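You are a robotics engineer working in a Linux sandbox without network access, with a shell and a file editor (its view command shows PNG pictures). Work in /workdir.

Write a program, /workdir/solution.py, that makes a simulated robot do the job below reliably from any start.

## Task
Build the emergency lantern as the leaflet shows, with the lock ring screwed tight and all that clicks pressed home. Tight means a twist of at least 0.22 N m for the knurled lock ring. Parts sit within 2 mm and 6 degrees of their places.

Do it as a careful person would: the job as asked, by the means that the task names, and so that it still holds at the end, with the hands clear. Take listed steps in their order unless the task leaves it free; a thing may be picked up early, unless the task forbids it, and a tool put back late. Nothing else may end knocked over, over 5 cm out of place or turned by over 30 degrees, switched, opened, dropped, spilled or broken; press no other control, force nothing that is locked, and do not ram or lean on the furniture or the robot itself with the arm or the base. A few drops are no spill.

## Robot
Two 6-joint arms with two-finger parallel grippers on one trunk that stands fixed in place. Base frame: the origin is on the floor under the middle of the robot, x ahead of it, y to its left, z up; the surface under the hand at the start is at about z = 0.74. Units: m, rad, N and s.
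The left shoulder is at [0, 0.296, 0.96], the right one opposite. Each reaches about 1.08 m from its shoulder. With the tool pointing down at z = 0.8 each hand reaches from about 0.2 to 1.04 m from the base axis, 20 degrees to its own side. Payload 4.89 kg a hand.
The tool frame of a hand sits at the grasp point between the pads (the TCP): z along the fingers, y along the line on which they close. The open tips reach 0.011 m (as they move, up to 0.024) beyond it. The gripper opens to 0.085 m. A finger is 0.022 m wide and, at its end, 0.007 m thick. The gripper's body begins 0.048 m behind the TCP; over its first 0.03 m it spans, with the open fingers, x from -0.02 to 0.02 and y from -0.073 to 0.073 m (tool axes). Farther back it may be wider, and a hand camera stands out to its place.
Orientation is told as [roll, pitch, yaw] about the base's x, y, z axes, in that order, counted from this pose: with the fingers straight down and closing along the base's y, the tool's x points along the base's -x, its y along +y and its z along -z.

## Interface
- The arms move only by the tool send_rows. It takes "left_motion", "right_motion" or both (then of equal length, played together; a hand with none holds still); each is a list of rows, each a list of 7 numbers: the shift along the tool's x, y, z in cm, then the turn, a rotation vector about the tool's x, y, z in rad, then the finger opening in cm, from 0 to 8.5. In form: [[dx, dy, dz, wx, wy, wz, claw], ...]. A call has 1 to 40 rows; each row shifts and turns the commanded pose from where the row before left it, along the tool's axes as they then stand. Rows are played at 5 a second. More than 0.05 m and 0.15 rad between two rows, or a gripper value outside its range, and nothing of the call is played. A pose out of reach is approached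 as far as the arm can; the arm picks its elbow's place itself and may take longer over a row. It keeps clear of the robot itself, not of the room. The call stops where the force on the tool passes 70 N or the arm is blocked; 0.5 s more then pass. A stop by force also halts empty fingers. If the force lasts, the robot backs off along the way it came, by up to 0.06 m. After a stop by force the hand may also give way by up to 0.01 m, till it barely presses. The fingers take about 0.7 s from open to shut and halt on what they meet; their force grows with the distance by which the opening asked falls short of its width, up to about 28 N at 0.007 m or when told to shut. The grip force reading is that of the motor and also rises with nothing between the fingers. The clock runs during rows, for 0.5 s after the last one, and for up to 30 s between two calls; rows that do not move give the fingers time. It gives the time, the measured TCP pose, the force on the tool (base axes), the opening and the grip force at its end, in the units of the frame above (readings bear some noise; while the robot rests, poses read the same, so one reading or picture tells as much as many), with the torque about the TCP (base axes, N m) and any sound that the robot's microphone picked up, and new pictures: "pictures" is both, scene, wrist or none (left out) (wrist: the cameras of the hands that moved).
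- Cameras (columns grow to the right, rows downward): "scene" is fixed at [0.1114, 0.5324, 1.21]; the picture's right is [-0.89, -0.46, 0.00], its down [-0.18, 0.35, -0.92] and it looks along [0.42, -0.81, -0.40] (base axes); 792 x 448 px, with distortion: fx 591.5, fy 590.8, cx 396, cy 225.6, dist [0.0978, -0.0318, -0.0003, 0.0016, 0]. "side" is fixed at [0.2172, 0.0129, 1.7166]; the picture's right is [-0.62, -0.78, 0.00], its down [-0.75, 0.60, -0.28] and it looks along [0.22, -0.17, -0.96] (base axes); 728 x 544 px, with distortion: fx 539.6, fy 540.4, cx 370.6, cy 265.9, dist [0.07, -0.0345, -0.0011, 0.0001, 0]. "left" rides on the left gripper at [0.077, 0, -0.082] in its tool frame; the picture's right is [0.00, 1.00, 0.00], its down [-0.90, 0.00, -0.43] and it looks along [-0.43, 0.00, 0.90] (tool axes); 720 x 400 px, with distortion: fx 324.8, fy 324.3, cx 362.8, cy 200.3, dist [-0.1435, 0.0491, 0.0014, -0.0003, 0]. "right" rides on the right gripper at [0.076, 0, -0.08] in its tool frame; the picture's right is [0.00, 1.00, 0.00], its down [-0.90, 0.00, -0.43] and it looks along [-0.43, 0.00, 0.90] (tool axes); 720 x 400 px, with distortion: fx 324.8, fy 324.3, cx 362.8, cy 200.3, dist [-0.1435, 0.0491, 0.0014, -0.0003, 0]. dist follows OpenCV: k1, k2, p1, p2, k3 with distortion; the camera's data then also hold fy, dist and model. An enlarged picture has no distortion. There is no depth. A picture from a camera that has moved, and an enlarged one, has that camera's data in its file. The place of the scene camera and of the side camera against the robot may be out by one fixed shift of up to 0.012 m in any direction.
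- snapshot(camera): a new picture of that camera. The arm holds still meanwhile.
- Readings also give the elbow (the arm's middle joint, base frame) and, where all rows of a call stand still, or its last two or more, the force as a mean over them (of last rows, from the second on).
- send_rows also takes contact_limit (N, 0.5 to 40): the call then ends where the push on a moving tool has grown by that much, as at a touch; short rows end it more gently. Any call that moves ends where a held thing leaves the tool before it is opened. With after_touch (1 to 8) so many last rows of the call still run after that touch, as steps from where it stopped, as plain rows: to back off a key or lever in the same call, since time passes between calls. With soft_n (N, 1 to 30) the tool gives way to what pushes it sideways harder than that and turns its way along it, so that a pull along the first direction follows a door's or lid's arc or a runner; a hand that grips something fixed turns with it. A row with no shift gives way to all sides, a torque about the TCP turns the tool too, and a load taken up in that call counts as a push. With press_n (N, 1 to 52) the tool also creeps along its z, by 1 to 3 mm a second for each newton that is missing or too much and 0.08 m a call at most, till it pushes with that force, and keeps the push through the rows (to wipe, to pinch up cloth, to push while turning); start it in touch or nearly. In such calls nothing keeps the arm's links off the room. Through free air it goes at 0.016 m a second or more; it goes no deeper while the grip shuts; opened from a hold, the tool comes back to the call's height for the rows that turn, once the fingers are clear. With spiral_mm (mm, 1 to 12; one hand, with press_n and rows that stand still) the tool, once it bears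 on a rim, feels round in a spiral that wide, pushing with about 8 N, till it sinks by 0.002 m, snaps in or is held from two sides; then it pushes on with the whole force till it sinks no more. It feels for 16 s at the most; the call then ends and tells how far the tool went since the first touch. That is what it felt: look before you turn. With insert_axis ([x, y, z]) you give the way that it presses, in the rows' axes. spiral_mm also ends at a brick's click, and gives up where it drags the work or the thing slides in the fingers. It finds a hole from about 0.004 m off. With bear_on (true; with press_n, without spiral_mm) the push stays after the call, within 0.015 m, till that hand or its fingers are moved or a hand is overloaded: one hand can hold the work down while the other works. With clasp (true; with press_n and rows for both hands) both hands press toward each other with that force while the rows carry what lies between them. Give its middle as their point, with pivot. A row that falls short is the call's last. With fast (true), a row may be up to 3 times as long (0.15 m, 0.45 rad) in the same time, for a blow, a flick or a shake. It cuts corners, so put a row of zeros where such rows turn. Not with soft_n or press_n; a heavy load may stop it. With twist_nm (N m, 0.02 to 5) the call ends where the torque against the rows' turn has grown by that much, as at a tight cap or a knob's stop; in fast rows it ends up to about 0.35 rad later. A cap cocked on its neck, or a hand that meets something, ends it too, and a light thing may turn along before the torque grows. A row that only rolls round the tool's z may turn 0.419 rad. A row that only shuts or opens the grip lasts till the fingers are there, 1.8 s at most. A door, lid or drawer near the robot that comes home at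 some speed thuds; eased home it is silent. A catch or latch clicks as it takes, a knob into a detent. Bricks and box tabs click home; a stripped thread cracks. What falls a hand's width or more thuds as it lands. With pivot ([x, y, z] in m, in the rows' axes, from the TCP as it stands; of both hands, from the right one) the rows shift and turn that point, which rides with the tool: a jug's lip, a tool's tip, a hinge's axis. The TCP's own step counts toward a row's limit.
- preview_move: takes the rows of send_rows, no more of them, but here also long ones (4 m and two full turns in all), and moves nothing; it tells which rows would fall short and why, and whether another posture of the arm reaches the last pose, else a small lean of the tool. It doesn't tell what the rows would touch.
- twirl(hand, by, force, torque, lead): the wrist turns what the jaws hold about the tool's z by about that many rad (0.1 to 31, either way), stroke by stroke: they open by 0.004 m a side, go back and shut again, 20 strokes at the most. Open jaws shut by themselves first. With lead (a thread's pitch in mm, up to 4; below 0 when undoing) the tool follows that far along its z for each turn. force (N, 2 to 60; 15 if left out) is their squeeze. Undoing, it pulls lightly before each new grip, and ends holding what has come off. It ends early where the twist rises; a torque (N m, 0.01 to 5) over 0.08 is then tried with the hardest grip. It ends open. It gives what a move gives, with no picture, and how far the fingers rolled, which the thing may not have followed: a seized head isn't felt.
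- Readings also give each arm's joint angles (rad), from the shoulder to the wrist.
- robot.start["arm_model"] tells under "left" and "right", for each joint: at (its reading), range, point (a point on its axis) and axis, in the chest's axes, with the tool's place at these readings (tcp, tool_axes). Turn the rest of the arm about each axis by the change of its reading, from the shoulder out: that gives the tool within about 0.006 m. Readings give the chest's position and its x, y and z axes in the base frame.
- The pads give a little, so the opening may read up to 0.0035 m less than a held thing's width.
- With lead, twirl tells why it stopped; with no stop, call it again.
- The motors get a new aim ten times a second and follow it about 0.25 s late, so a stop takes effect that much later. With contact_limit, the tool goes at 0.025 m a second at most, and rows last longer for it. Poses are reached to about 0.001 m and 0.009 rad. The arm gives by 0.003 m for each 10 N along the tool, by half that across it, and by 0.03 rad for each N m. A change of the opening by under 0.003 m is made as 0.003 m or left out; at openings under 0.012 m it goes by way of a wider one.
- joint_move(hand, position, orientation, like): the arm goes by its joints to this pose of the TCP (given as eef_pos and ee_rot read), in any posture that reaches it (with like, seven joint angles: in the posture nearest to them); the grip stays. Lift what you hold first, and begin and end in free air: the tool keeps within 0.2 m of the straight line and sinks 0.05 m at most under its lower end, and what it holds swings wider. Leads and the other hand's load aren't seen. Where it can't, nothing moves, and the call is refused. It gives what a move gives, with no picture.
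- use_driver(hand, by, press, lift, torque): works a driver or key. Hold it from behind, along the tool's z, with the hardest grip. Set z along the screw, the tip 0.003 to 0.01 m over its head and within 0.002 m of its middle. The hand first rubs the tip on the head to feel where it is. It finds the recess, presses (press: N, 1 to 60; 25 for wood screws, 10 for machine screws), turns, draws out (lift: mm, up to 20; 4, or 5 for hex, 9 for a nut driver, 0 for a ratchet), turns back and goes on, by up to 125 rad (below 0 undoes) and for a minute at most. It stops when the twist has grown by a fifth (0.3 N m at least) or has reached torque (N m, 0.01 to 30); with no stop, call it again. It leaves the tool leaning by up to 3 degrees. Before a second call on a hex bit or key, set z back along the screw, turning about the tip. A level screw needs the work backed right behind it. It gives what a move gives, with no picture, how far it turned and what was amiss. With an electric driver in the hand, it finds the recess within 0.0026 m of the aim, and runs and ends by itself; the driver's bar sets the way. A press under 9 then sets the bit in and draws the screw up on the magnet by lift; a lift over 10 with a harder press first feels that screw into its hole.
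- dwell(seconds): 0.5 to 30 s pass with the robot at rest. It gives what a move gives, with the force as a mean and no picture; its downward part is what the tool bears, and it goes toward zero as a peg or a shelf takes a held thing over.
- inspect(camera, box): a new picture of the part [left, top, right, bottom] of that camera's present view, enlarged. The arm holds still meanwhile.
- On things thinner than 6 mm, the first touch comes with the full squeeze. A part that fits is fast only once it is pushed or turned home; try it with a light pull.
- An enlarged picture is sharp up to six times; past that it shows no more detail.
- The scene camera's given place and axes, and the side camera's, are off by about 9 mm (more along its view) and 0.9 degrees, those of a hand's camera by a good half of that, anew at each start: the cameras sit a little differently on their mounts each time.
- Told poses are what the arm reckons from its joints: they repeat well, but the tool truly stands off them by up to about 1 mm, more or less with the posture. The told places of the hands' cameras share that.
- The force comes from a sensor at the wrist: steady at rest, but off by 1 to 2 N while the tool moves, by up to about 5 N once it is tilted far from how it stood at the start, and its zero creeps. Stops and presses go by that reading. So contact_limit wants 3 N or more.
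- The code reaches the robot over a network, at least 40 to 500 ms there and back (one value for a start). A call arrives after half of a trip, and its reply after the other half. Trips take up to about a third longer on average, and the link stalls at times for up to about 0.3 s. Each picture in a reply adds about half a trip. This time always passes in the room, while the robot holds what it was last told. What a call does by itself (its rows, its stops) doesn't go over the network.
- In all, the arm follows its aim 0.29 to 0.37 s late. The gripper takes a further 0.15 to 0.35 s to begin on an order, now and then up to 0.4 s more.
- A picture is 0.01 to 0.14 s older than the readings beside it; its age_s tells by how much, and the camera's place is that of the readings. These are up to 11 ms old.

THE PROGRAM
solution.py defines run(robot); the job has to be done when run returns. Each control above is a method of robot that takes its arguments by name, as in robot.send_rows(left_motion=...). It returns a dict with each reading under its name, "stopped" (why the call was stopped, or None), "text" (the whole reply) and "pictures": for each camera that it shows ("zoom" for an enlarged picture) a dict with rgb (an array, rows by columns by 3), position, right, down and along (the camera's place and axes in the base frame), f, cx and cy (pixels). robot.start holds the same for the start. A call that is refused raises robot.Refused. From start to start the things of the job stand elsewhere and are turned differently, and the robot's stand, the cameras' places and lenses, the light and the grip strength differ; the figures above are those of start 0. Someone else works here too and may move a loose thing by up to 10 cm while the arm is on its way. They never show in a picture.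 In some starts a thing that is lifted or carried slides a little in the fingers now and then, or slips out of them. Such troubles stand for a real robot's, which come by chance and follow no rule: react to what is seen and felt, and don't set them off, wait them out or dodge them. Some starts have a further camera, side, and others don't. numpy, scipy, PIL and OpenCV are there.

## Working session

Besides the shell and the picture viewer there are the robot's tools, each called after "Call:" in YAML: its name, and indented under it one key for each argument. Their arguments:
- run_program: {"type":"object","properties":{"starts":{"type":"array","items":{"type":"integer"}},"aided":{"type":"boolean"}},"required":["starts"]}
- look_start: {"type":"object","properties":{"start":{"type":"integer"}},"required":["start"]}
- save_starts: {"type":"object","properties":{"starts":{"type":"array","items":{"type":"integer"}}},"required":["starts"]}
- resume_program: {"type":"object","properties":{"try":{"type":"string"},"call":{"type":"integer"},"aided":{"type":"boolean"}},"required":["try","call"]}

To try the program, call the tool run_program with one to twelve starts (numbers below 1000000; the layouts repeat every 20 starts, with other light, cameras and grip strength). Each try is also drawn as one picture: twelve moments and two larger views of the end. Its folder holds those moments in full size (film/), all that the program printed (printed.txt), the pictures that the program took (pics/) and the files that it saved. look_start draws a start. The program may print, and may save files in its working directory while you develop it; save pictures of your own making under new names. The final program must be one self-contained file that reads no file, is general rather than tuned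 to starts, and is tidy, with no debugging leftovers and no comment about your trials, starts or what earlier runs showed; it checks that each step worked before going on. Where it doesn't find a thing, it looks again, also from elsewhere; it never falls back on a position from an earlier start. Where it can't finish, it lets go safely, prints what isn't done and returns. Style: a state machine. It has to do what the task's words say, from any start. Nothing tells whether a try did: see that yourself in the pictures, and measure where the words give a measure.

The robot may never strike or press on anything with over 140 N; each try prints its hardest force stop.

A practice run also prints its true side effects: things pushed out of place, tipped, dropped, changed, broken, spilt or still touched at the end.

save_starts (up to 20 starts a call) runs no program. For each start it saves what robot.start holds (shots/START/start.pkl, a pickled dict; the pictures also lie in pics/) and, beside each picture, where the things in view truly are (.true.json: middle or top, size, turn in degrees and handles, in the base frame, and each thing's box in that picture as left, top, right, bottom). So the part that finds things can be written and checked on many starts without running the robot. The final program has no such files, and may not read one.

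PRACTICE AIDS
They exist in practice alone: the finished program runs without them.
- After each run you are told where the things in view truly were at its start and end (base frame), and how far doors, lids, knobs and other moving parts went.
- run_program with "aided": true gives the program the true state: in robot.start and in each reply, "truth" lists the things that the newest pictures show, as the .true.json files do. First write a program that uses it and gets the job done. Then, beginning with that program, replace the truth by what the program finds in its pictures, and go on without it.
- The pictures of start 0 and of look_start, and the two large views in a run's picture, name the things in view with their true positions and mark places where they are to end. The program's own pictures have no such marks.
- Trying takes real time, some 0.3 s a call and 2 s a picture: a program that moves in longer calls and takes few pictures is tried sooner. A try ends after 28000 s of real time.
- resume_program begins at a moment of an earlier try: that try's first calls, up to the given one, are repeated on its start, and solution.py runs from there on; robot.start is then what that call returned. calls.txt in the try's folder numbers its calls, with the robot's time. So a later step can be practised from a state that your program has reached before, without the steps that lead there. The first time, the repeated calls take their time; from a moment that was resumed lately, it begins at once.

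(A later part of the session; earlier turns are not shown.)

Call:
run_program:
  starts: [40,41,42,43,46,48,50,55,56,57,58,59]
  aided: true

```text
start 40: the program ran to its end; ended at 1508 s after 694 calls; force stops 0; side effects: lantern sink on the floor; lantern handle on the floor; lantern relay is still touched; picture: runs/027_start40/film.png
truly, at the start (base frame, m): lantern chassis middle [0.57, -0.201, 0.755], turned -88.0 degrees; blue battery block middle [0.595, 0.147, 0.763], turned -125.0 degrees; red driver card middle [0.513, -0.017, 0.767], turned -93.0 degrees; rocker switch panel middle [0.421, 0.076, 0.762], turned 109.0 degrees; charging jack panel middle [0.552, -0.002, 0.762], turned 76.0 degrees; finned diode block middle [0.387, -0.311, 0.759], turned 83.0 degrees; lamp reflector middle [0.459, -0.339, 0.755], turned 170.0 degrees; white diffuser dome middle [0.416, -0.402, 0.773], turned 16.0 degrees; lantern relay middle [0.42, -0.076, 0.758], turned 83.0 degrees; slotted lantern shell middle [0.628, 0.07, 0.775], turned 178.0 degrees; lantern deck middle [0.56, -0.407, 0.762], turned -90.0 degrees; knurled lock ring middle [0.505, -0.533, 0.751], turned 135.0 degrees; orange dimmer knob middle [0.398, -0.54, 0.747], turned 25.0 degrees; yellow lantern fuse middle [0.584, -0.515, 0.75], turned -76.0 degrees; lantern handle middle [0.625, -0.407, 0.794], turned -90.0 degrees; lantern body parts board middle [0.528, 0.028, 0.75], turned -93.0 degrees
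truly, at the end (base frame, m): lantern chassis middle [0.47, -0.257, 0.768], turned -95.0 degrees; blue battery block middle [0.631, -0.266, 0.75], turned 158.0 degrees; red driver card middle [0.571, -0.093, 0.748], turned 174.0 degrees; rocker switch panel middle [0.417, -0.389, 0.762], turned 1.0 degrees; charging jack panel middle [0.549, -0.148, 0.748], turned 97.0 degrees; finned diode block middle [0.253, -0.335, 0.013], turned -156.0 degrees; lamp reflector middle [0.48, -0.197, 0.749], turned -176.0 degrees; white diffuser dome middle [0.496, -0.154, 0.762], turned 63.0 degrees; lantern relay middle [0.06, 0.089, 0.152], turned -67.0 degrees; slotted lantern shell middle [0.628, 0.07, 0.775], turned 178.0 degrees; lantern deck middle [0.414, -0.184, 0.756], turned -96.0 degrees; knurled lock ring middle [0.51, -0.108, 0.75], turned 155.0 degrees; orange dimmer knob middle [0.629, -0.212, 0.747], turned 48.0 degrees; yellow lantern fuse middle [0.524, -0.19, 0.744], turned -102.0 degrees; lantern handle middle [0.313, 0.357, 0.007], turned -54.0 degrees; lantern lamp parts board middle [0.505, -0.409, 0.75], turned -90.0 degrees

start 41: the program ran to its end; ended at 1428 s after 588 calls; force stops 0; side effects: none; picture: runs/027_start41/film.png
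truly, at the start (base frame, m): lantern chassis middle [0.609, -0.173, 0.755], turned 168.0 degrees; blue battery block middle [0.689, 0.165, 0.764], turned -122.0 degrees; red driver card middle [0.59, 0.032, 0.767], turned -94.0 degrees; rocker switch panel middle [0.56, 0.098, 0.762], turned -135.0 degrees; charging jack panel middle [0.576, 0.152, 0.762], turned -79.0 degrees; finned diode block middle [0.481, -0.293, 0.759], turned -135.0 degrees; lamp reflector middle [0.553, -0.287, 0.755], turned 41.0 degrees; white diffuser dome middle [0.57, -0.349, 0.773], turned -90.0 degrees; lantern relay middle [0.459, 0.027, 0.756], turned -28.0 degrees; slotted lantern shell middle [0.695, 0.047, 0.775], turned 140.0 degrees; lantern deck middle [0.66, -0.357, 0.762], turned -90.0 degrees; knurled lock ring middle [0.623, -0.479, 0.751], turned 70.0 degrees; orange dimmer knob middle [0.554, -0.408, 0.753], turned 179.0 degrees; yellow lantern fuse middle [0.548, -0.518, 0.744], turned 130.0 degrees; lantern handle middle [0.725, -0.357, 0.794], turned -90.0 degrees; lantern lamp parts board middle [0.605, -0.357, 0.75], turned -90.0 degrees
truly, at the end (base frame, m): lantern chassis middle [0.609, -0.173, 0.755], turned 168.0 degrees; blue battery block middle [0.659, 0.006, 0.772], turned 121.0 degrees; red driver card middle [0.59, 0.032, 0.767], turned -94.0 degrees; rocker switch panel middle [0.522, -0.124, 0.748], turned 70.0 degrees; charging jack panel middle [0.572, -0.057, 0.748], turned -39.0 degrees; finned diode block middle [0.451, -0.079, 0.757], turned 98.0 degrees; lamp reflector middle [0.484, -0.077, 0.749], turned 148.0 degrees; white diffuser dome middle [0.646, -0.267, 0.773], turned -109.0 degrees; lantern relay middle [0.57, 0.026, 0.758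], turned 5.0 degrees; slotted lantern shell middle [0.696, 0.047, 0.775], turned 140.0 degrees; lantern deck middle [0.443, -0.203, 0.759], turned -60.0 degrees; knurled lock ring middle [0.62, -0.144, 0.761], turned 38.0 degrees; orange dimmer knob middle [0.554, -0.408, 0.753], turned 179.0 degrees; yellow lantern fuse middle [0.527, -0.25, 0.75], turned -71.0 degrees; lantern handle middle [0.565, -0.063, 0.761], turned 179.0 degrees; lantern body parts board middle [0.606, 0.076, 0.75], turned -94.0 degrees

start 42: the program ran to its end; ended at 1551 s after 618 calls; force stops 0; side effects: lantern fuse on the floor; picture: runs/027_start42/film.png
truly, at the start (base frame, m): lantern chassis middle [0.719, -0.234, 0.755], turned -35.0 degrees; blue battery block middle [0.628, 0.044, 0.764], turned 162.0 degrees; red driver card middle [0.649, -0.061, 0.767], turned -90.0 degrees; rocker switch panel middle [0.568, 0.049, 0.762], turned -90.0 degrees; charging jack panel middle [0.609, -0.01, 0.762], turned 65.0 degrees; finned diode block middle [0.529, -0.353, 0.759], turned -147.0 degrees; lamp reflector middle [0.784, -0.34, 0.754], turned 122.0 degrees; white diffuser dome middle [0.739, -0.571, 0.773], turned -12.0 degrees; lantern relay middle [0.528, -0.014, 0.758], turned 109.0 degrees; slotted lantern shell middle [0.742, -0.048, 0.775], turned -13.0 degrees; lantern deck middle [0.71, -0.457, 0.762], turned -90.0 degrees; knurled lock ring middle [0.638, -0.408, 0.752], turned 0.0 degrees; orange dimmer knob middle [0.647, -0.497, 0.753], turned -58.0 degrees; yellow lantern fuse middle [0.563, -0.581, 0.749], turned -90.0 degrees; lantern handle middle [0.775, -0.457, 0.794], turned -90.0 degrees; lantern body parts board middle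 [0.662, -0.016, 0.75], turned -90.0 degrees
truly, at the end (base frame, m): lantern chassis middle [0.719, -0.234, 0.755], turned -35.0 degrees; blue battery block middle [0.564, -0.325, 0.753], turned 177.0 degrees; red driver card middle [0.649, -0.06, 0.767], turned -90.0 degrees; rocker switch panel middle [0.568, -0.436, 0.762], turned 0.0 degrees; charging jack panel middle [0.642, -0.007, 0.754], turned 83.0 degrees; finned diode block middle [0.524, -0.179, 0.753], turned 146.0 degrees; lamp reflector middle [0.739, 0.074, 0.755], turned 39.0 degrees; white diffuser dome middle [0.661, -0.364, 0.773], turned 13.0 degrees; lantern relay middle [0.551, -0.284, 0.752], turned 164.0 degrees; slotted lantern shell middle [0.742, -0.048, 0.775], turned -13.0 degrees; lantern deck middle [0.631, -0.127, 0.771], turned -53.0 degrees; knurled lock ring middle [0.459, -0.318, 0.746], turned -147.0 degrees; orange dimmer knob middle [0.639, -0.277, 0.747], turned 114.0 degrees; yellow lantern fuse middle [0.488, -0.079, 0.017], turned 138.0 degrees; lantern handle middle [0.633, -0.03, 0.764], turned -82.0 degrees; lantern lamp parts board middle [0.655, -0.457, 0.75], turned -90.0 degrees

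start 43: the program ran to its end; ended at 1498 s after 650 calls; force stops 0; side effects: none; picture: runs/027_start43/film.png
truly, at the start (base frame, m): lantern chassis middle [0.546, -0.246, 0.755], turned -95.0 degrees; blue battery block middle [0.445, -0.02, 0.764], turned -96.0 degrees; red driver card middle [0.492, -0.068, 0.767], turned -90.0 degrees; rocker switch panel middle [0.434, 0.078, 0.762], turned 108.0 degrees; charging jack panel middle [0.547, -0.057, 0.762], turned 170.0 degrees; finned diode block middle [0.363, -0.38, 0.757], turned -90.0 degrees; lamp reflector middle [0.47, -0.377, 0.755], turned -90.0 degrees; white diffuser dome middle [0.483, -0.447, 0.773], turned -176.0 degrees; lantern relay middle [0.367, -0.142, 0.757], turned -70.0 degrees; slotted lantern shell middle [0.617, -0.08, 0.775], turned -83.0 degrees; lantern deck middle [0.56, -0.457, 0.762], turned -90.0 degrees; knurled lock ring middle [0.516, -0.595, 0.75], turned 169.0 degrees; orange dimmer knob middle [0.44, -0.52, 0.753], turned 85.0 degrees; yellow lantern fuse middle [0.427, -0.449, 0.75], turned -158.0 degrees; lantern handle middle [0.625, -0.457, 0.794], turned -90.0 degrees; lantern body parts board middle [0.505, -0.023, 0.75], turned -90.0 degrees
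truly, at the end (base frame, m): lantern chassis middle [0.589, -0.232, 0.755], turned 164.0 degrees; blue battery block middle [0.42, -0.243, 0.758], turned 171.0 degrees; red driver card middle [0.492, -0.068, 0.767], turned -90.0 degrees; rocker switch panel middle [0.502, -0.254, 0.748], turned -14.0 degrees; charging jack panel middle [0.345, -0.333, 0.756], turned -172.0 degrees; finned diode block middle [0.421, -0.156, 0.753], turned -45.0 degrees; lamp reflector middle [0.47, -0.377, 0.755], turned -90.0 degrees; white diffuser dome middle [0.49, -0.289, 0.767], turned 146.0 degrees; lantern relay middle [0.406, -0.272, 0.752], turned -111.0 degrees; slotted lantern shell middle [0.617, -0.08, 0.775], turned -83.0 degrees; lantern deck middle [0.56, -0.457, 0.762], turned -90.0 degrees; knurled lock ring middle [0.446, -0.313, 0.746], turned 28.0 degrees; orange dimmer knob middle [0.437, -0.198, 0.747], turned 33.0 degrees; yellow lantern fuse middle [0.426, -0.398, 0.75], turned -47.0 degrees; lantern handle middle [0.438, 0.121, 0.792], turned 127.0 degrees; lantern leaflet middle [0.78, -0.343, 0.873], turned -88.0 degrees

start 46: the program ran to its end; ended at 1590 s after 732 calls; force stops 0; side effects: lantern battery on the floor; lantern deck was dropped, not set down; lantern battery was dropped, not set down; lantern base was dropped, not set down; picture: runs/027_start46/film.png
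truly, at the start (base frame, m): lantern chassis middle [0.738, -0.155, 0.755], turned -23.0 degrees; blue battery block middle [0.695, 0.132, 0.764], turned -90.0 degrees; red driver card middle [0.692, 0.032, 0.767], turned -90.0 degrees; rocker switch panel middle [0.644, 0.164, 0.762], turned 115.0 degrees; charging jack panel middle [0.611, 0.072, 0.762], turned -90.0 degrees; finned diode block middle [0.561, -0.254, 0.756], turned -28.0 degrees; lamp reflector middle [0.812, -0.248, 0.755], turned 77.0 degrees; white diffuser dome middle [0.67, -0.349, 0.773], turned -90.0 degrees; lantern relay middle [0.696, 0.207, 0.754], turned -7.0 degrees; slotted lantern shell middle [0.785, 0.124, 0.775], turned -76.0 degrees; lantern deck middle [0.76, -0.357, 0.762], turned -90.0 degrees; knurled lock ring middle [0.739, -0.494, 0.75], turned -176.0 degrees; orange dimmer knob middle [0.627, -0.481, 0.747], turned 55.0 degrees; yellow lantern fuse middle [0.683, -0.443, 0.75], turned -145.0 degrees; lantern handle middle [0.825, -0.357, 0.794], turned -90.0 degrees; lantern lamp parts board middle [0.705, -0.357, 0.75], turned -90.0 degrees
truly, at the end (base frame, m): lantern chassis middle [0.601, -0.183, 0.759], turned -84.0 degrees; blue battery block middle [0.44, -0.059, 0.01], turned -17.0 degrees; red driver card middle [0.658, -0.027, 0.749], turned -180.0 degrees; rocker switch panel middle [0.633, -0.095, 0.756], turned 173.0 degrees; charging jack panel middle [0.598, -0.03, 0.761], turned -66.0 degrees; finned diode block middle [0.614, -0.33, 0.759], turned -44.0 degrees; lamp reflector middle [0.671, -0.172, 0.749], turned 120.0 degrees; white diffuser dome middle [0.741, -0.183, 0.767], turned -90.0 degrees; lantern relay middle [0.652, 0.025, 0.76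], turned -90.0 degrees; slotted lantern shell middle [0.785, 0.124, 0.775], turned -76.0 degrees; lantern deck middle [0.829, -0.1, 0.76], turned -60.0 degrees; knurled lock ring middle [0.705, -0.389, 0.752], turned 59.0 degrees; orange dimmer knob middle [0.735, -0.27, 0.753], turned 64.0 degrees; yellow lantern fuse middle [0.657, -0.253, 0.75], turned -106.0 degrees; lantern handle middle [0.736, -0.064, 0.792], turned -60.0 degrees; lantern lamp parts board middle [0.705, -0.357, 0.75], turned -90.0 degrees

start 48: the program ran to its end; ended at 1470 s after 615 calls; force stops 0; side effects: lantern handle on the floor; picture: runs/027_start48/film.png
truly, at the start (base frame, m): lantern chassis middle [0.666, -0.144, 0.755], turned -85.0 degrees; blue battery block middle [0.648, 0.16, 0.764], turned 71.0 degrees; red driver card middle [0.642, 0.032, 0.767], turned -90.0 degrees; rocker switch panel middle [0.594, 0.126, 0.762], turned 15.0 degrees; charging jack panel middle [0.695, 0.18, 0.762], turned 56.0 degrees; finned diode block middle [0.531, -0.296, 0.759], turned -170.0 degrees; lamp reflector middle [0.62, -0.277, 0.755], turned -90.0 degrees; white diffuser dome middle [0.644, -0.338, 0.773], turned -90.0 degrees; lantern relay middle [0.512, -0.032, 0.756], turned -127.0 degrees; slotted lantern shell middle [0.729, 0.043, 0.775], turned 113.0 degrees; lantern deck middle [0.71, -0.357, 0.762], turned -90.0 degrees; knurled lock ring middle [0.641, -0.492, 0.75], turned -162.0 degrees; orange dimmer knob middle [0.609, -0.396, 0.753], turned 8.0 degrees; yellow lantern fuse middle [0.733, -0.464, 0.75], turned -67.0 degrees; lantern handle middle [0.775, -0.357, 0.794], turned -90.0 degrees; lantern body parts board middle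 [0.655, 0.077, 0.75], turned -90.0 degrees
truly, at the end (base frame, m): lantern chassis middle [0.544, -0.162, 0.755], turned -34.0 degrees; blue battery block middle [0.47, -0.222, 0.75], turned 168.0 degrees; red driver card middle [0.627, -0.122, 0.743], turned -141.0 degrees; rocker switch panel middle [0.615, 0.13, 0.762], turned 135.0 degrees; charging jack panel middle [0.557, -0.311, 0.762], turned 89.0 degrees; finned diode block middle [0.586, -0.048, 0.756], turned -172.0 degrees; lamp reflector middle [0.631, -0.219, 0.749], turned -58.0 degrees; white diffuser dome middle [0.646, -0.42, 0.773], turned -77.0 degrees; lantern relay middle [0.538, -0.227, 0.754], turned -136.0 degrees; slotted lantern shell middle [0.729, 0.043, 0.775], turned 113.0 degrees; lantern deck middle [0.706, -0.148, 0.756], turned -82.0 degrees; knurled lock ring middle [0.635, -0.026, 0.752], turned -114.0 degrees; orange dimmer knob middle [0.765, -0.139, 0.747], turned -101.0 degrees; yellow lantern fuse middle [0.733, -0.464, 0.75], turned -69.0 degrees; lantern handle middle [0.177, -0.222, 0.033], turned -121.0 degrees; lantern lamp parts board middle [0.655, -0.357, 0.75], turned -90.0 degrees

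start 50: the program ran to its end; ended at 1622 s after 641 calls; force stops 0; side effects: none; picture: runs/027_start50/film.png
truly, at the start (base frame, m): lantern chassis middle [0.615, -0.189, 0.755], turned 48.0 degrees; blue battery block middle [0.582, 0.102, 0.764], turned -58.0 degrees; red driver card middle [0.594, -0.023, 0.767], turned -90.0 degrees; rocker switch panel middle [0.527, 0.107, 0.762], turned 163.0 degrees; charging jack panel middle [0.536, 0.023, 0.762], turned 45.0 degrees; finned diode block middle [0.521, -0.341, 0.759], turned -20.0 degrees; lamp reflector middle [0.484, -0.281, 0.753], turned 104.0 degrees; white diffuser dome middle [0.592, -0.348, 0.773], turned 172.0 degrees; lantern relay middle [0.488, 0.003, 0.758], turned -149.0 degrees; slotted lantern shell middle [0.706, -0.017, 0.775], turned 119.0 degrees; lantern deck middle [0.66, -0.407, 0.762], turned -90.0 degrees; knurled lock ring middle [0.598, -0.538, 0.75], turned 121.0 degrees; orange dimmer knob middle [0.598, -0.437, 0.753], turned 120.0 degrees; yellow lantern fuse middle [0.532, -0.448, 0.75], turned -106.0 degrees; lantern handle middle [0.725, -0.407, 0.794], turned -90.0 degrees; lantern body parts board middle [0.607, 0.022, 0.75], turned -90.0 degrees
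truly, at the end (base frame, m): lantern chassis middle [0.586, -0.153, 0.759], turned 110.0 degrees; blue battery block middle [0.462, -0.141, 0.756], turned -95.0 degrees; red driver card middle [0.46, -0.144, 0.743], turned -128.0 degrees; rocker switch panel middle [0.516, -0.174, 0.755], turned 82.0 degrees; charging jack panel middle [0.715, -0.251, 0.756], turned 1.0 degrees; finned diode block middle [0.648, -0.144, 0.757], turned -70.0 degrees; lamp reflector middle [0.677, 0.037, 0.755], turned 35.0 degrees; white diffuser dome middle [0.657, -0.453, 0.773], turned 67.0 degrees; lantern relay middle [0.422, -0.239, 0.759], turned -171.0 degrees; slotted lantern shell middle [0.511, -0.173, 0.77], turned 89.0 degrees; lantern deck middle [0.634, -0.333, 0.759], turned -98.0 degrees; knurled lock ring middle [0.468, -0.33, 0.752], turned 138.0 degrees; orange dimmer knob middle [0.726, -0.166, 0.747], turned 157.0 degrees; yellow lantern fuse middle [0.532, -0.448, 0.75], turned -110.0 degrees; lantern handle middle [0.819, -0.35, 0.748], turned 157.0 degrees; lantern body parts board middle [0.607, 0.022, 0.75], turned -90.0 degrees

start 55: the program ran to its end; ended at 1459 s after 624 calls; force stops 0; side effects: lantern globe on the floor; picture: runs/027_start55/film.png
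truly, at the start (base frame, m): lantern chassis middle [0.567, -0.208, 0.755], turned 16.0 degrees; blue battery block middle [0.56, 0.087, 0.764], turned -108.0 degrees; red driver card middle [0.488, -0.066, 0.767], turned -85.0 degrees; rocker switch panel middle [0.43, 0.057, 0.762], turned 4.0 degrees; charging jack panel middle [0.372, 0.077, 0.762], turned 24.0 degrees; finned diode block middle [0.363, -0.548, 0.757], turned -32.0 degrees; lamp reflector middle [0.369, -0.33, 0.753], turned 176.0 degrees; white diffuser dome middle [0.478, -0.448, 0.773], turned 83.0 degrees; lantern relay middle [0.451, -0.096, 0.758], turned 104.0 degrees; slotted lantern shell middle [0.573, -0.055, 0.775], turned -54.0 degrees; lantern deck middle [0.56, -0.457, 0.762], turned -90.0 degrees; knurled lock ring middle [0.628, -0.573, 0.75], turned -177.0 degrees; orange dimmer knob middle [0.496, -0.549, 0.753], turned -135.0 degrees; yellow lantern fuse middle [0.367, -0.607, 0.744], turned 157.0 degrees; lantern handle middle [0.625, -0.457, 0.794], turned -90.0 degrees; lantern lamp parts board middle [0.505, -0.457, 0.75], turned -90.0 degrees
truly, at the end (base frame, m): lantern chassis middle [0.47, -0.25, 0.812], turned 2.0 degrees; blue battery block middle [0.56, 0.087, 0.764], turned -108.0 degrees; red driver card middle [0.488, -0.065, 0.767], turned -85.0 degrees; rocker switch panel middle [0.431, 0.063, 0.762], turned 0.0 degrees; charging jack panel middle [0.591, -0.306, 0.756], turned 0.0 degrees; finned diode block middle [0.335, -0.317, 0.753], turned 81.0 degrees; lamp reflector middle [0.37, -0.336, 0.753], turned 172.0 degrees; white diffuser dome middle [-0.011, -0.472, 0.022], turned -12.0 degrees; lantern relay middle [0.451, -0.087, 0.758],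 turned 103.0 degrees; slotted lantern shell middle [0.495, -0.271, 0.769], turned -62.0 degrees; lantern deck middle [0.495, -0.153, 0.753], turned 7.0 degrees; knurled lock ring middle [0.453, -0.03, 0.752], turned -156.0 degrees; orange dimmer knob middle [0.563, -0.281, 0.747], turned -109.0 degrees; yellow lantern fuse middle [0.305, -0.442, 0.744], turned 51.0 degrees; lantern handle middle [0.563, -0.115, 0.762], turned 30.0 degrees; lantern body parts board middle [0.497, -0.02, 0.75], turned -85.0 degrees

start 56: the program ran to its end; ended at 1631 s after 673 calls; force stops 0; side effects: lantern fuse on the floor; picture: runs/027_start56/film.png
truly, at the start (base frame, m): lantern chassis middle [0.761, -0.131, 0.755], turned -15.0 degrees; blue battery block middle [0.591, 0.169, 0.764], turned 67.0 degrees; red driver card middle [0.692, 0.032, 0.767], turned -90.0 degrees; rocker switch panel middle [0.642, 0.188, 0.762], turned -133.0 degrees; charging jack panel middle [0.635, 0.07, 0.762], turned -157.0 degrees; finned diode block middle [0.578, -0.303, 0.759], turned -54.0 degrees; lamp reflector middle [0.565, -0.23, 0.752], turned -119.0 degrees; white diffuser dome middle [0.682, -0.304, 0.773], turned 42.0 degrees; lantern relay middle [0.559, -0.039, 0.754], turned -74.0 degrees; slotted lantern shell middle [0.813, 0.109, 0.775], turned 49.0 degrees; lantern deck middle [0.76, -0.357, 0.762], turned -90.0 degrees; knurled lock ring middle [0.663, -0.49, 0.75], turned -128.0 degrees; orange dimmer knob middle [0.622, -0.415, 0.753], turned 13.0 degrees; yellow lantern fuse middle [0.685, -0.412, 0.75], turned 128.0 degrees; lantern handle middle [0.825, -0.357, 0.794], turned -90.0 degrees; lantern body parts board middle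 [0.705, 0.077, 0.75], turned -90.0 degrees
truly, at the end (base frame, m): lantern chassis middle [0.638, -0.263, 0.761], turned 8.0 degrees; blue battery block middle [0.663, -0.05, 0.754], turned 89.0 degrees; red driver card middle [0.615, -0.155, 0.743], turned -64.0 degrees; rocker switch panel middle [0.579, -0.404, 0.754], turned 11.0 degrees; charging jack panel middle [0.634, 0.07, 0.762], turned -157.0 degrees; finned diode block middle [0.547, -0.342, 0.753], turned 177.0 degrees; lamp reflector middle [0.688, -0.198, 0.749], turned 179.0 degrees; white diffuser dome middle [0.665, -0.339, 0.773], turned -21.0 degrees; lantern relay middle [0.676, -0.103, 0.752], turned -177.0 degrees; slotted lantern shell middle [0.813, 0.11, 0.775], turned 49.0 degrees; lantern deck middle [0.659, -0.199, 0.774], turned -126.0 degrees; knurled lock ring middle [0.695, 0.151, 0.752], turned -132.0 degrees; orange dimmer knob middle [0.765, -0.019, 0.753], turned -81.0 degrees; yellow lantern fuse middle [0.635, -0.13, 0.017], turned 91.0 degrees; lantern handle middle [0.825, -0.357, 0.794], turned -90.0 degrees; lantern body parts board middle [0.705, 0.077, 0.75], turned -90.0 degrees

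start 57: the program ran to its end; ended at 1502 s after 600 calls; force stops 0; side effects: none; picture: runs/027_start57/film.png
truly, at the start (base frame, m): lantern chassis middle [0.663, -0.244, 0.755], turned 180.0 degrees; blue battery block middle [0.666, 0.101, 0.762], turned 37.0 degrees; red driver card middle [0.642, -0.068, 0.767], turned -90.0 degrees; rocker switch panel middle [0.561, 0.042, 0.762], turned -90.0 degrees; charging jack panel middle [0.609, -0.025, 0.762], turned 73.0 degrees; finned diode block middle [0.557, -0.335, 0.757], turned 33.0 degrees; lamp reflector middle [0.62, -0.377, 0.755], turned -90.0 degrees; white diffuser dome middle [0.555, -0.595, 0.77], turned 95.0 degrees; lantern relay middle [0.602, -0.099, 0.758], turned -23.0 degrees; slotted lantern shell middle [0.757, -0.035, 0.775], turned 51.0 degrees; lantern deck middle [0.71, -0.457, 0.762], turned -90.0 degrees; knurled lock ring middle [0.558, -0.453, 0.752], turned -175.0 degrees; orange dimmer knob middle [0.615, -0.477, 0.753], turned -69.0 degrees; yellow lantern fuse middle [0.737, -0.56, 0.75], turned -132.0 degrees; lantern handle middle [0.775, -0.457, 0.794], turned -90.0 degrees; lantern body parts board middle [0.655, -0.023, 0.75], turned -90.0 degrees
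truly, at the end (base frame, m): lantern chassis middle [0.663, -0.244, 0.755], turned 180.0 degrees; blue battery block middle [0.465, -0.208, 0.75], turned 130.0 degrees; red driver card middle [0.498, -0.168, 0.743], turned -96.0 degrees; rocker switch panel middle [0.724, -0.161, 0.766], turned -66.0 degrees; charging jack panel middle [0.653, -0.37, 0.762], turned -89.0 degrees; finned diode block middle [0.627, -0.009, 0.763], turned -15.0 degrees; lamp reflector middle [0.544, -0.419, 0.755], turned -75.0 degrees; white diffuser dome middle [0.555, -0.595, 0.77], turned 95.0 degrees; lantern relay middle [0.683, -0.184, 0.762], turned 150.0 degrees; slotted lantern shell middle [0.757, -0.035, 0.775], turned 51.0 degrees; lantern deck middle [0.73, -0.158, 0.759], turned -52.0 degrees; knurled lock ring middle [0.682, -0.185, 0.758], turned 115.0 degrees; orange dimmer knob middle [0.615, -0.477, 0.753], turned -69.0 degrees; yellow lantern fuse middle [0.737, -0.56, 0.75], turned -133.0 degrees; lantern handle middle [0.599, -0.181, 0.766], turned -115.0 degrees; lantern body parts board middle [0.655, -0.023, 0.75], turned -90.0 degrees

start 58: the program ran to its end; ended at 1604 s after 677 calls; force stops 0; side effects: none; picture: runs/027_start58/film.png
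truly, at the start (base frame, m): lantern chassis middle [0.805, -0.147, 0.755], turned 6.0 degrees; blue battery block middle [0.774, 0.189, 0.764], turned 4.0 degrees; red driver card middle [0.8, 0.051, 0.767], turned -77.0 degrees; rocker switch panel middle [0.721, 0.11, 0.762], turned -11.0 degrees; charging jack panel middle [0.753, 0.061, 0.762], turned 40.0 degrees; finned diode block middle [0.659, -0.288, 0.756], turned -177.0 degrees; lamp reflector middle [0.705, -0.23, 0.753], turned 16.0 degrees; white diffuser dome middle [0.697, -0.425, 0.773], turned 110.0 degrees; lantern relay middle [0.678, 0.015, 0.757], turned -110.0 degrees; slotted lantern shell middle [0.878, 0.134, 0.775], turned 13.0 degrees; lantern deck middle [0.86, -0.357, 0.762], turned -90.0 degrees; knurled lock ring middle [0.77, -0.433, 0.752], turned -90.0 degrees; orange dimmer knob middle [0.788, -0.323, 0.753], turned 80.0 degrees; yellow lantern fuse middle [0.869, -0.471, 0.75], turned -97.0 degrees; lantern handle middle [0.925, -0.357, 0.794], turned -90.0 degrees; lantern lamp parts board middle [0.805, -0.357, 0.75], turned -90.0 degrees
truly, at the end (base frame, m): lantern chassis middle [0.805, -0.147, 0.755], turned 6.0 degrees; blue battery block middle [0.663, -0.065, 0.75], turned -75.0 degrees; red driver card middle [0.794, -0.053, 0.744], turned 10.0 degrees; rocker switch panel middle [0.716, -0.03, 0.762], turned -16.0 degrees; charging jack panel middle [0.844, -0.21, 0.748], turned 77.0 degrees; finned diode block middle [0.711, -0.06, 0.753], turned -179.0 degrees; lamp reflector middle [0.653, -0.132, 0.749], turned -168.0 degrees; white diffuser dome middle [0.764, -0.32, 0.773], turned -3.0 degrees; lantern relay middle [0.686, -0.198, 0.752], turned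 93.0 degrees; slotted lantern shell middle [0.7, -0.129, 0.79], turned 20.0 degrees; lantern deck middle [0.817, -0.049, 0.762], turned -130.0 degrees; knurled lock ring middle [0.839, -0.16, 0.775], turned -80.0 degrees; orange dimmer knob middle [0.697, -0.246, 0.753], turned 86.0 degrees; yellow lantern fuse middle [0.754, -0.056, 0.747], turned 35.0 degrees; lantern handle middle [0.853, -0.123, 0.753], turned -113.0 degrees; lantern body parts board middle [0.803, 0.098, 0.75], turned -77.0 degrees

start 59: the program ran to its end; ended at 1637 s after 698 calls; force stops 0; side effects: none; picture: runs/027_start59/film.png
truly, at the start (base frame, m): lantern chassis middle [0.597, -0.166, 0.755], turned -6.0 degrees; blue battery block middle [0.651, 0.199, 0.763], turned 75.0 degrees; red driver card middle [0.592, 0.032, 0.767], turned -90.0 degrees; rocker switch panel middle [0.511, 0.142, 0.762], turned -90.0 degrees; charging jack panel middle [0.555, 0.205, 0.759], turned 89.0 degrees; finned diode block middle [0.47, -0.238, 0.757], turned -82.0 degrees; lamp reflector middle [0.709, -0.245, 0.753], turned -127.0 degrees; white diffuser dome middle [0.566, -0.355, 0.773], turned -91.0 degrees; lantern relay middle [0.467, 0.086, 0.758], turned -146.0 degrees; slotted lantern shell middle [0.685, 0.077, 0.775], turned -90.0 degrees; lantern deck middle [0.656, -0.365, 0.762], turned -91.0 degrees; knurled lock ring middle [0.662, -0.493, 0.751], turned -82.0 degrees; orange dimmer knob middle [0.5, -0.473, 0.753], turned 59.0 degrees; yellow lantern fuse middle [0.491, -0.431, 0.764], turned -91.0 degrees; lantern handle middle [0.721, -0.366, 0.794], turned -91.0 degrees; lantern body parts board middle [0.605, 0.077, 0.75], turned -90.0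 degrees
truly, at the end (base frame, m): lantern chassis middle [0.64, 0.034, 0.796], turned 16.0 degrees; blue battery block middle [0.606, -0.058, 0.761], turned 117.0 degrees; red driver card middle [0.58, 0.033, 0.767], turned -91.0 degrees; rocker switch panel middle [0.503, -0.272, 0.762], turned 1.0 degrees; charging jack panel middle [0.502, -0.171, 0.756], turned 180.0 degrees; finned diode block middle [0.419, -0.218, 0.753], turned -79.0 degrees; lamp reflector middle [0.572, -0.433, 0.755], turned -75.0 degrees; white diffuser dome middle [0.713, -0.174, 0.767], turned 177.0 degrees; lantern relay middle [0.453, 0.087, 0.757], turned -151.0 degrees; slotted lantern shell middle [0.705, 0.088, 0.775], turned -78.0 degrees; lantern deck middle [0.604, -0.166, 0.759], turned -91.0 degrees; knurled lock ring middle [0.582, 0.127, 0.752], turned 112.0 degrees; orange dimmer knob middle [0.557, -0.315, 0.753], turned 51.0 degrees; yellow lantern fuse middle [0.7, -0.104, 0.744], turned -105.0 degrees; lantern handle middle [0.517, -0.145, 0.747], turned -104.0 degrees; lantern lamp parts board middle [0.601, -0.364, 0.75], turned -91.0 degrees
```

```bash
cd /workdir; ls runs | tail -15; wc -l src/*.py dev/*.py; cat dev/exp_drops.py
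```

```text
026_start33
026_start34
026_start4
027_start40
027_start41
027_start42
027_start43
027_start46
027_start48
027_start50
027_start55
027_start56
027_start57
027_start58
027_start59
   223 src/a_geometry.py
   132 src/b_shapes.py
   174 src/b_table.py
   505 src/c_vision.py
   173 src/d_arm.py
   265 src/e_bench.py
   416 src/f_workshop.py
   157 src/g_machine.py
    63 dev/base.py
     2 dev/brief.py
    30 dev/e1.py
    46 dev/e2.py
    22 dev/e3.py
    75 dev/exp_drops.py
   117 dev/geo.py
    91 dev/hooks.py
    73 dev/lib.py
    86 dev/models.py
    14 dev/mont.py
    83 dev/shapefit.py
    16 dev/show.py
     5 dev/sub.py
    55 dev/summ.py
    14 dev/sv.py
    13 dev/tagm.py
  2850 total

# ---- practice only: lets parts fall, to see how they land and whether they are found and stood up again
def _true(name): return [v for k,v in _D['truth'].items() if name in k.split()][0]
def _drop(shop,arm,rng,natural):
    b=shop.bench; part=arm.part
    for k in range(40):
        to=b.gap+[rng.uniform(-.14,.08),rng.uniform(-.2,.2) if k%2 or rng.random()<.5 else rng.uniform(-.05,.05),0]
        R=turn(rng.uniform(-.8,.8)*UP)@arm.tool[:3,:3]@turn([0,0 if natural else rng.uniform(-1.05,1.05),0])
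        if -R[2,2]<.5: continue
        goal=pose(to+.3*UP,R); goal=raised(goal,TABLE+rng.uniform(.07,.13)-apply(goal,arm.load)[:,2].min())
        start=shifted(goal,turn(rng.uniform(0,6.3)*UP)[:,0]*.1); end=shifted(goal,(goal-start)[:3,3]*.45)
        if Terrain(b).passable(arm,np.array([start,goal,end]),12).all(): break
    else: raise Trouble('no drop place')
    shop.travel(arm,start)
    d=inverse(start)[:3,:3]@(goal-start)[:3,3]/.1; w=arm.width
    rows=[[*(100*d*s).tolist(),0,0,0,o] for s,o in((.022,0),(.045,min(8.5,100*w+.5)),(.045,min(8.5,100*w+.5)),(.03,min(8.5,100*w+.5)),(0,min(8.5,100*w+1.5)),(0,min(8.5,100*w+1.5)),(0,min(8.5,100*w+1.5)))]
    arm.opening=rows[-1][6]/100; shop.link.call('send_rows',**{f'{arm.name}_motion':rows}); arm.aimed=arm.tool; shop.unload(arm)
    say('DROP',part.name,'natural' if natural else 'tilted',_f(goal[:3,3]*1000,0))
def _look(job,part):
    shop=job.shop
    try: shop.find(part)
    except Trouble as e: say('FINDFAIL',part.name,e,_true(part.name)); raise
    t=_true(part.name); say('REST',part.name,t['centre'],'tilt',t['tilt'],'yaw',t['yaw'],t['foot_top_z'])
    T=shop.bench.poses[part.name]; off=t['centre']-apply(T,part.mesh.middle)
    if norm(off)>.012: say('FINDWRONG',part.name); shop.bench.poses[part.name]=shifted(T,off)
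    shop.locate(shop.nearest(np.array(t['centre'])),part)
def _stand(job,part):
    shop=job.shop; b=shop.bench; tipped=False
    for k in range(4):
        if b.poses[part.name][2,2]>.9: return
        P=Planner(b,shop.arms,part); spot=P.free_spots(2)[-1]
        seat=part.placed(spot,np.eye(3)); Bench.seat=lambda s,p:seat
        plan=P.plan(tipped)
        if not plan: say('NOPLAN',part.name); return
        job.plan=plan; note('plan',plan); shop.pick(part,plan); shop.set_down(plan); tipped=plan.purpose=='shift'
        try:
            if tipped: raise Missing(part)
            shop.locate(plan.arm,part)
        except Missing: _look(job,part)
        t=_true(part.name); say('AFTER',part.name,plan.purpose,'tilt',t['tilt'])
def run(robot):
    _D['t0']=_time.time()
    for t in robot.start.get('truth',[]): _D['truth'][t['name']]=t
    job=Job(robot); _D['job']=job; job.calibrate(); job.survey(); shop=job.shop; b=shop.bench
    rng=np.random.default_rng(int(b.poses['chassis'][0,3]*1e7))
    names=list(rng.permutation(list(PARTS)))
    for name in names:
        if _time.time()-_D['t0']>CAP-330: break
        part=job.part=PARTS[name]; say('==== part',name,f"real {_time.time()-_D['t0']:.0f}")
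        try:
            def plan():
                P=Planner(b,shop.arms,part); T=b.poses[name]; here=P.holds(T)
                return P.between(here,P.holds(pose(b.gap+.15*UP,T[:3,:3])),'regrip')
            if name not in b.poses: shop.find(part)
            p=plan()
            if not p: say('skip'); continue
            try: shop.locate(p.arm,part)
            except Missing: shop.find(part); shop.locate(p.arm,part)
            p=job.plan=plan()
            if not p: say('skip'); continue
            try: shop.pick(part,p); _drop(shop,p.arm,rng,rng.random()<.55)
            except Missing:
                if p.arm.part: shop.unload(p.arm); say('DROP',name,'real')
                p.arm.set_opening(p.arm.width+.01); shop.withdraw(p.arm)
            _look(job,part)
            if name not in('card','relay','fuse','battery','handle'): _stand(job,part)
        except (Trouble,ValueError,LookupError) as e:
            say('TROUBLE',name,repr(e)[:150])
            try:
                for arm in shop.arms:
                    if arm.part: shop.unload(arm)
                    if not arm.opening: arm.set_opening(arm.width+.008)
                    shop.withdraw(arm)
                if name in b.poses: b.poses[name]=shifted(b.poses[name],_true(name)['centre']-apply(b.poses[name],part.mesh.middle))
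            except Trouble as e: say('TROUBLE2',e)
```

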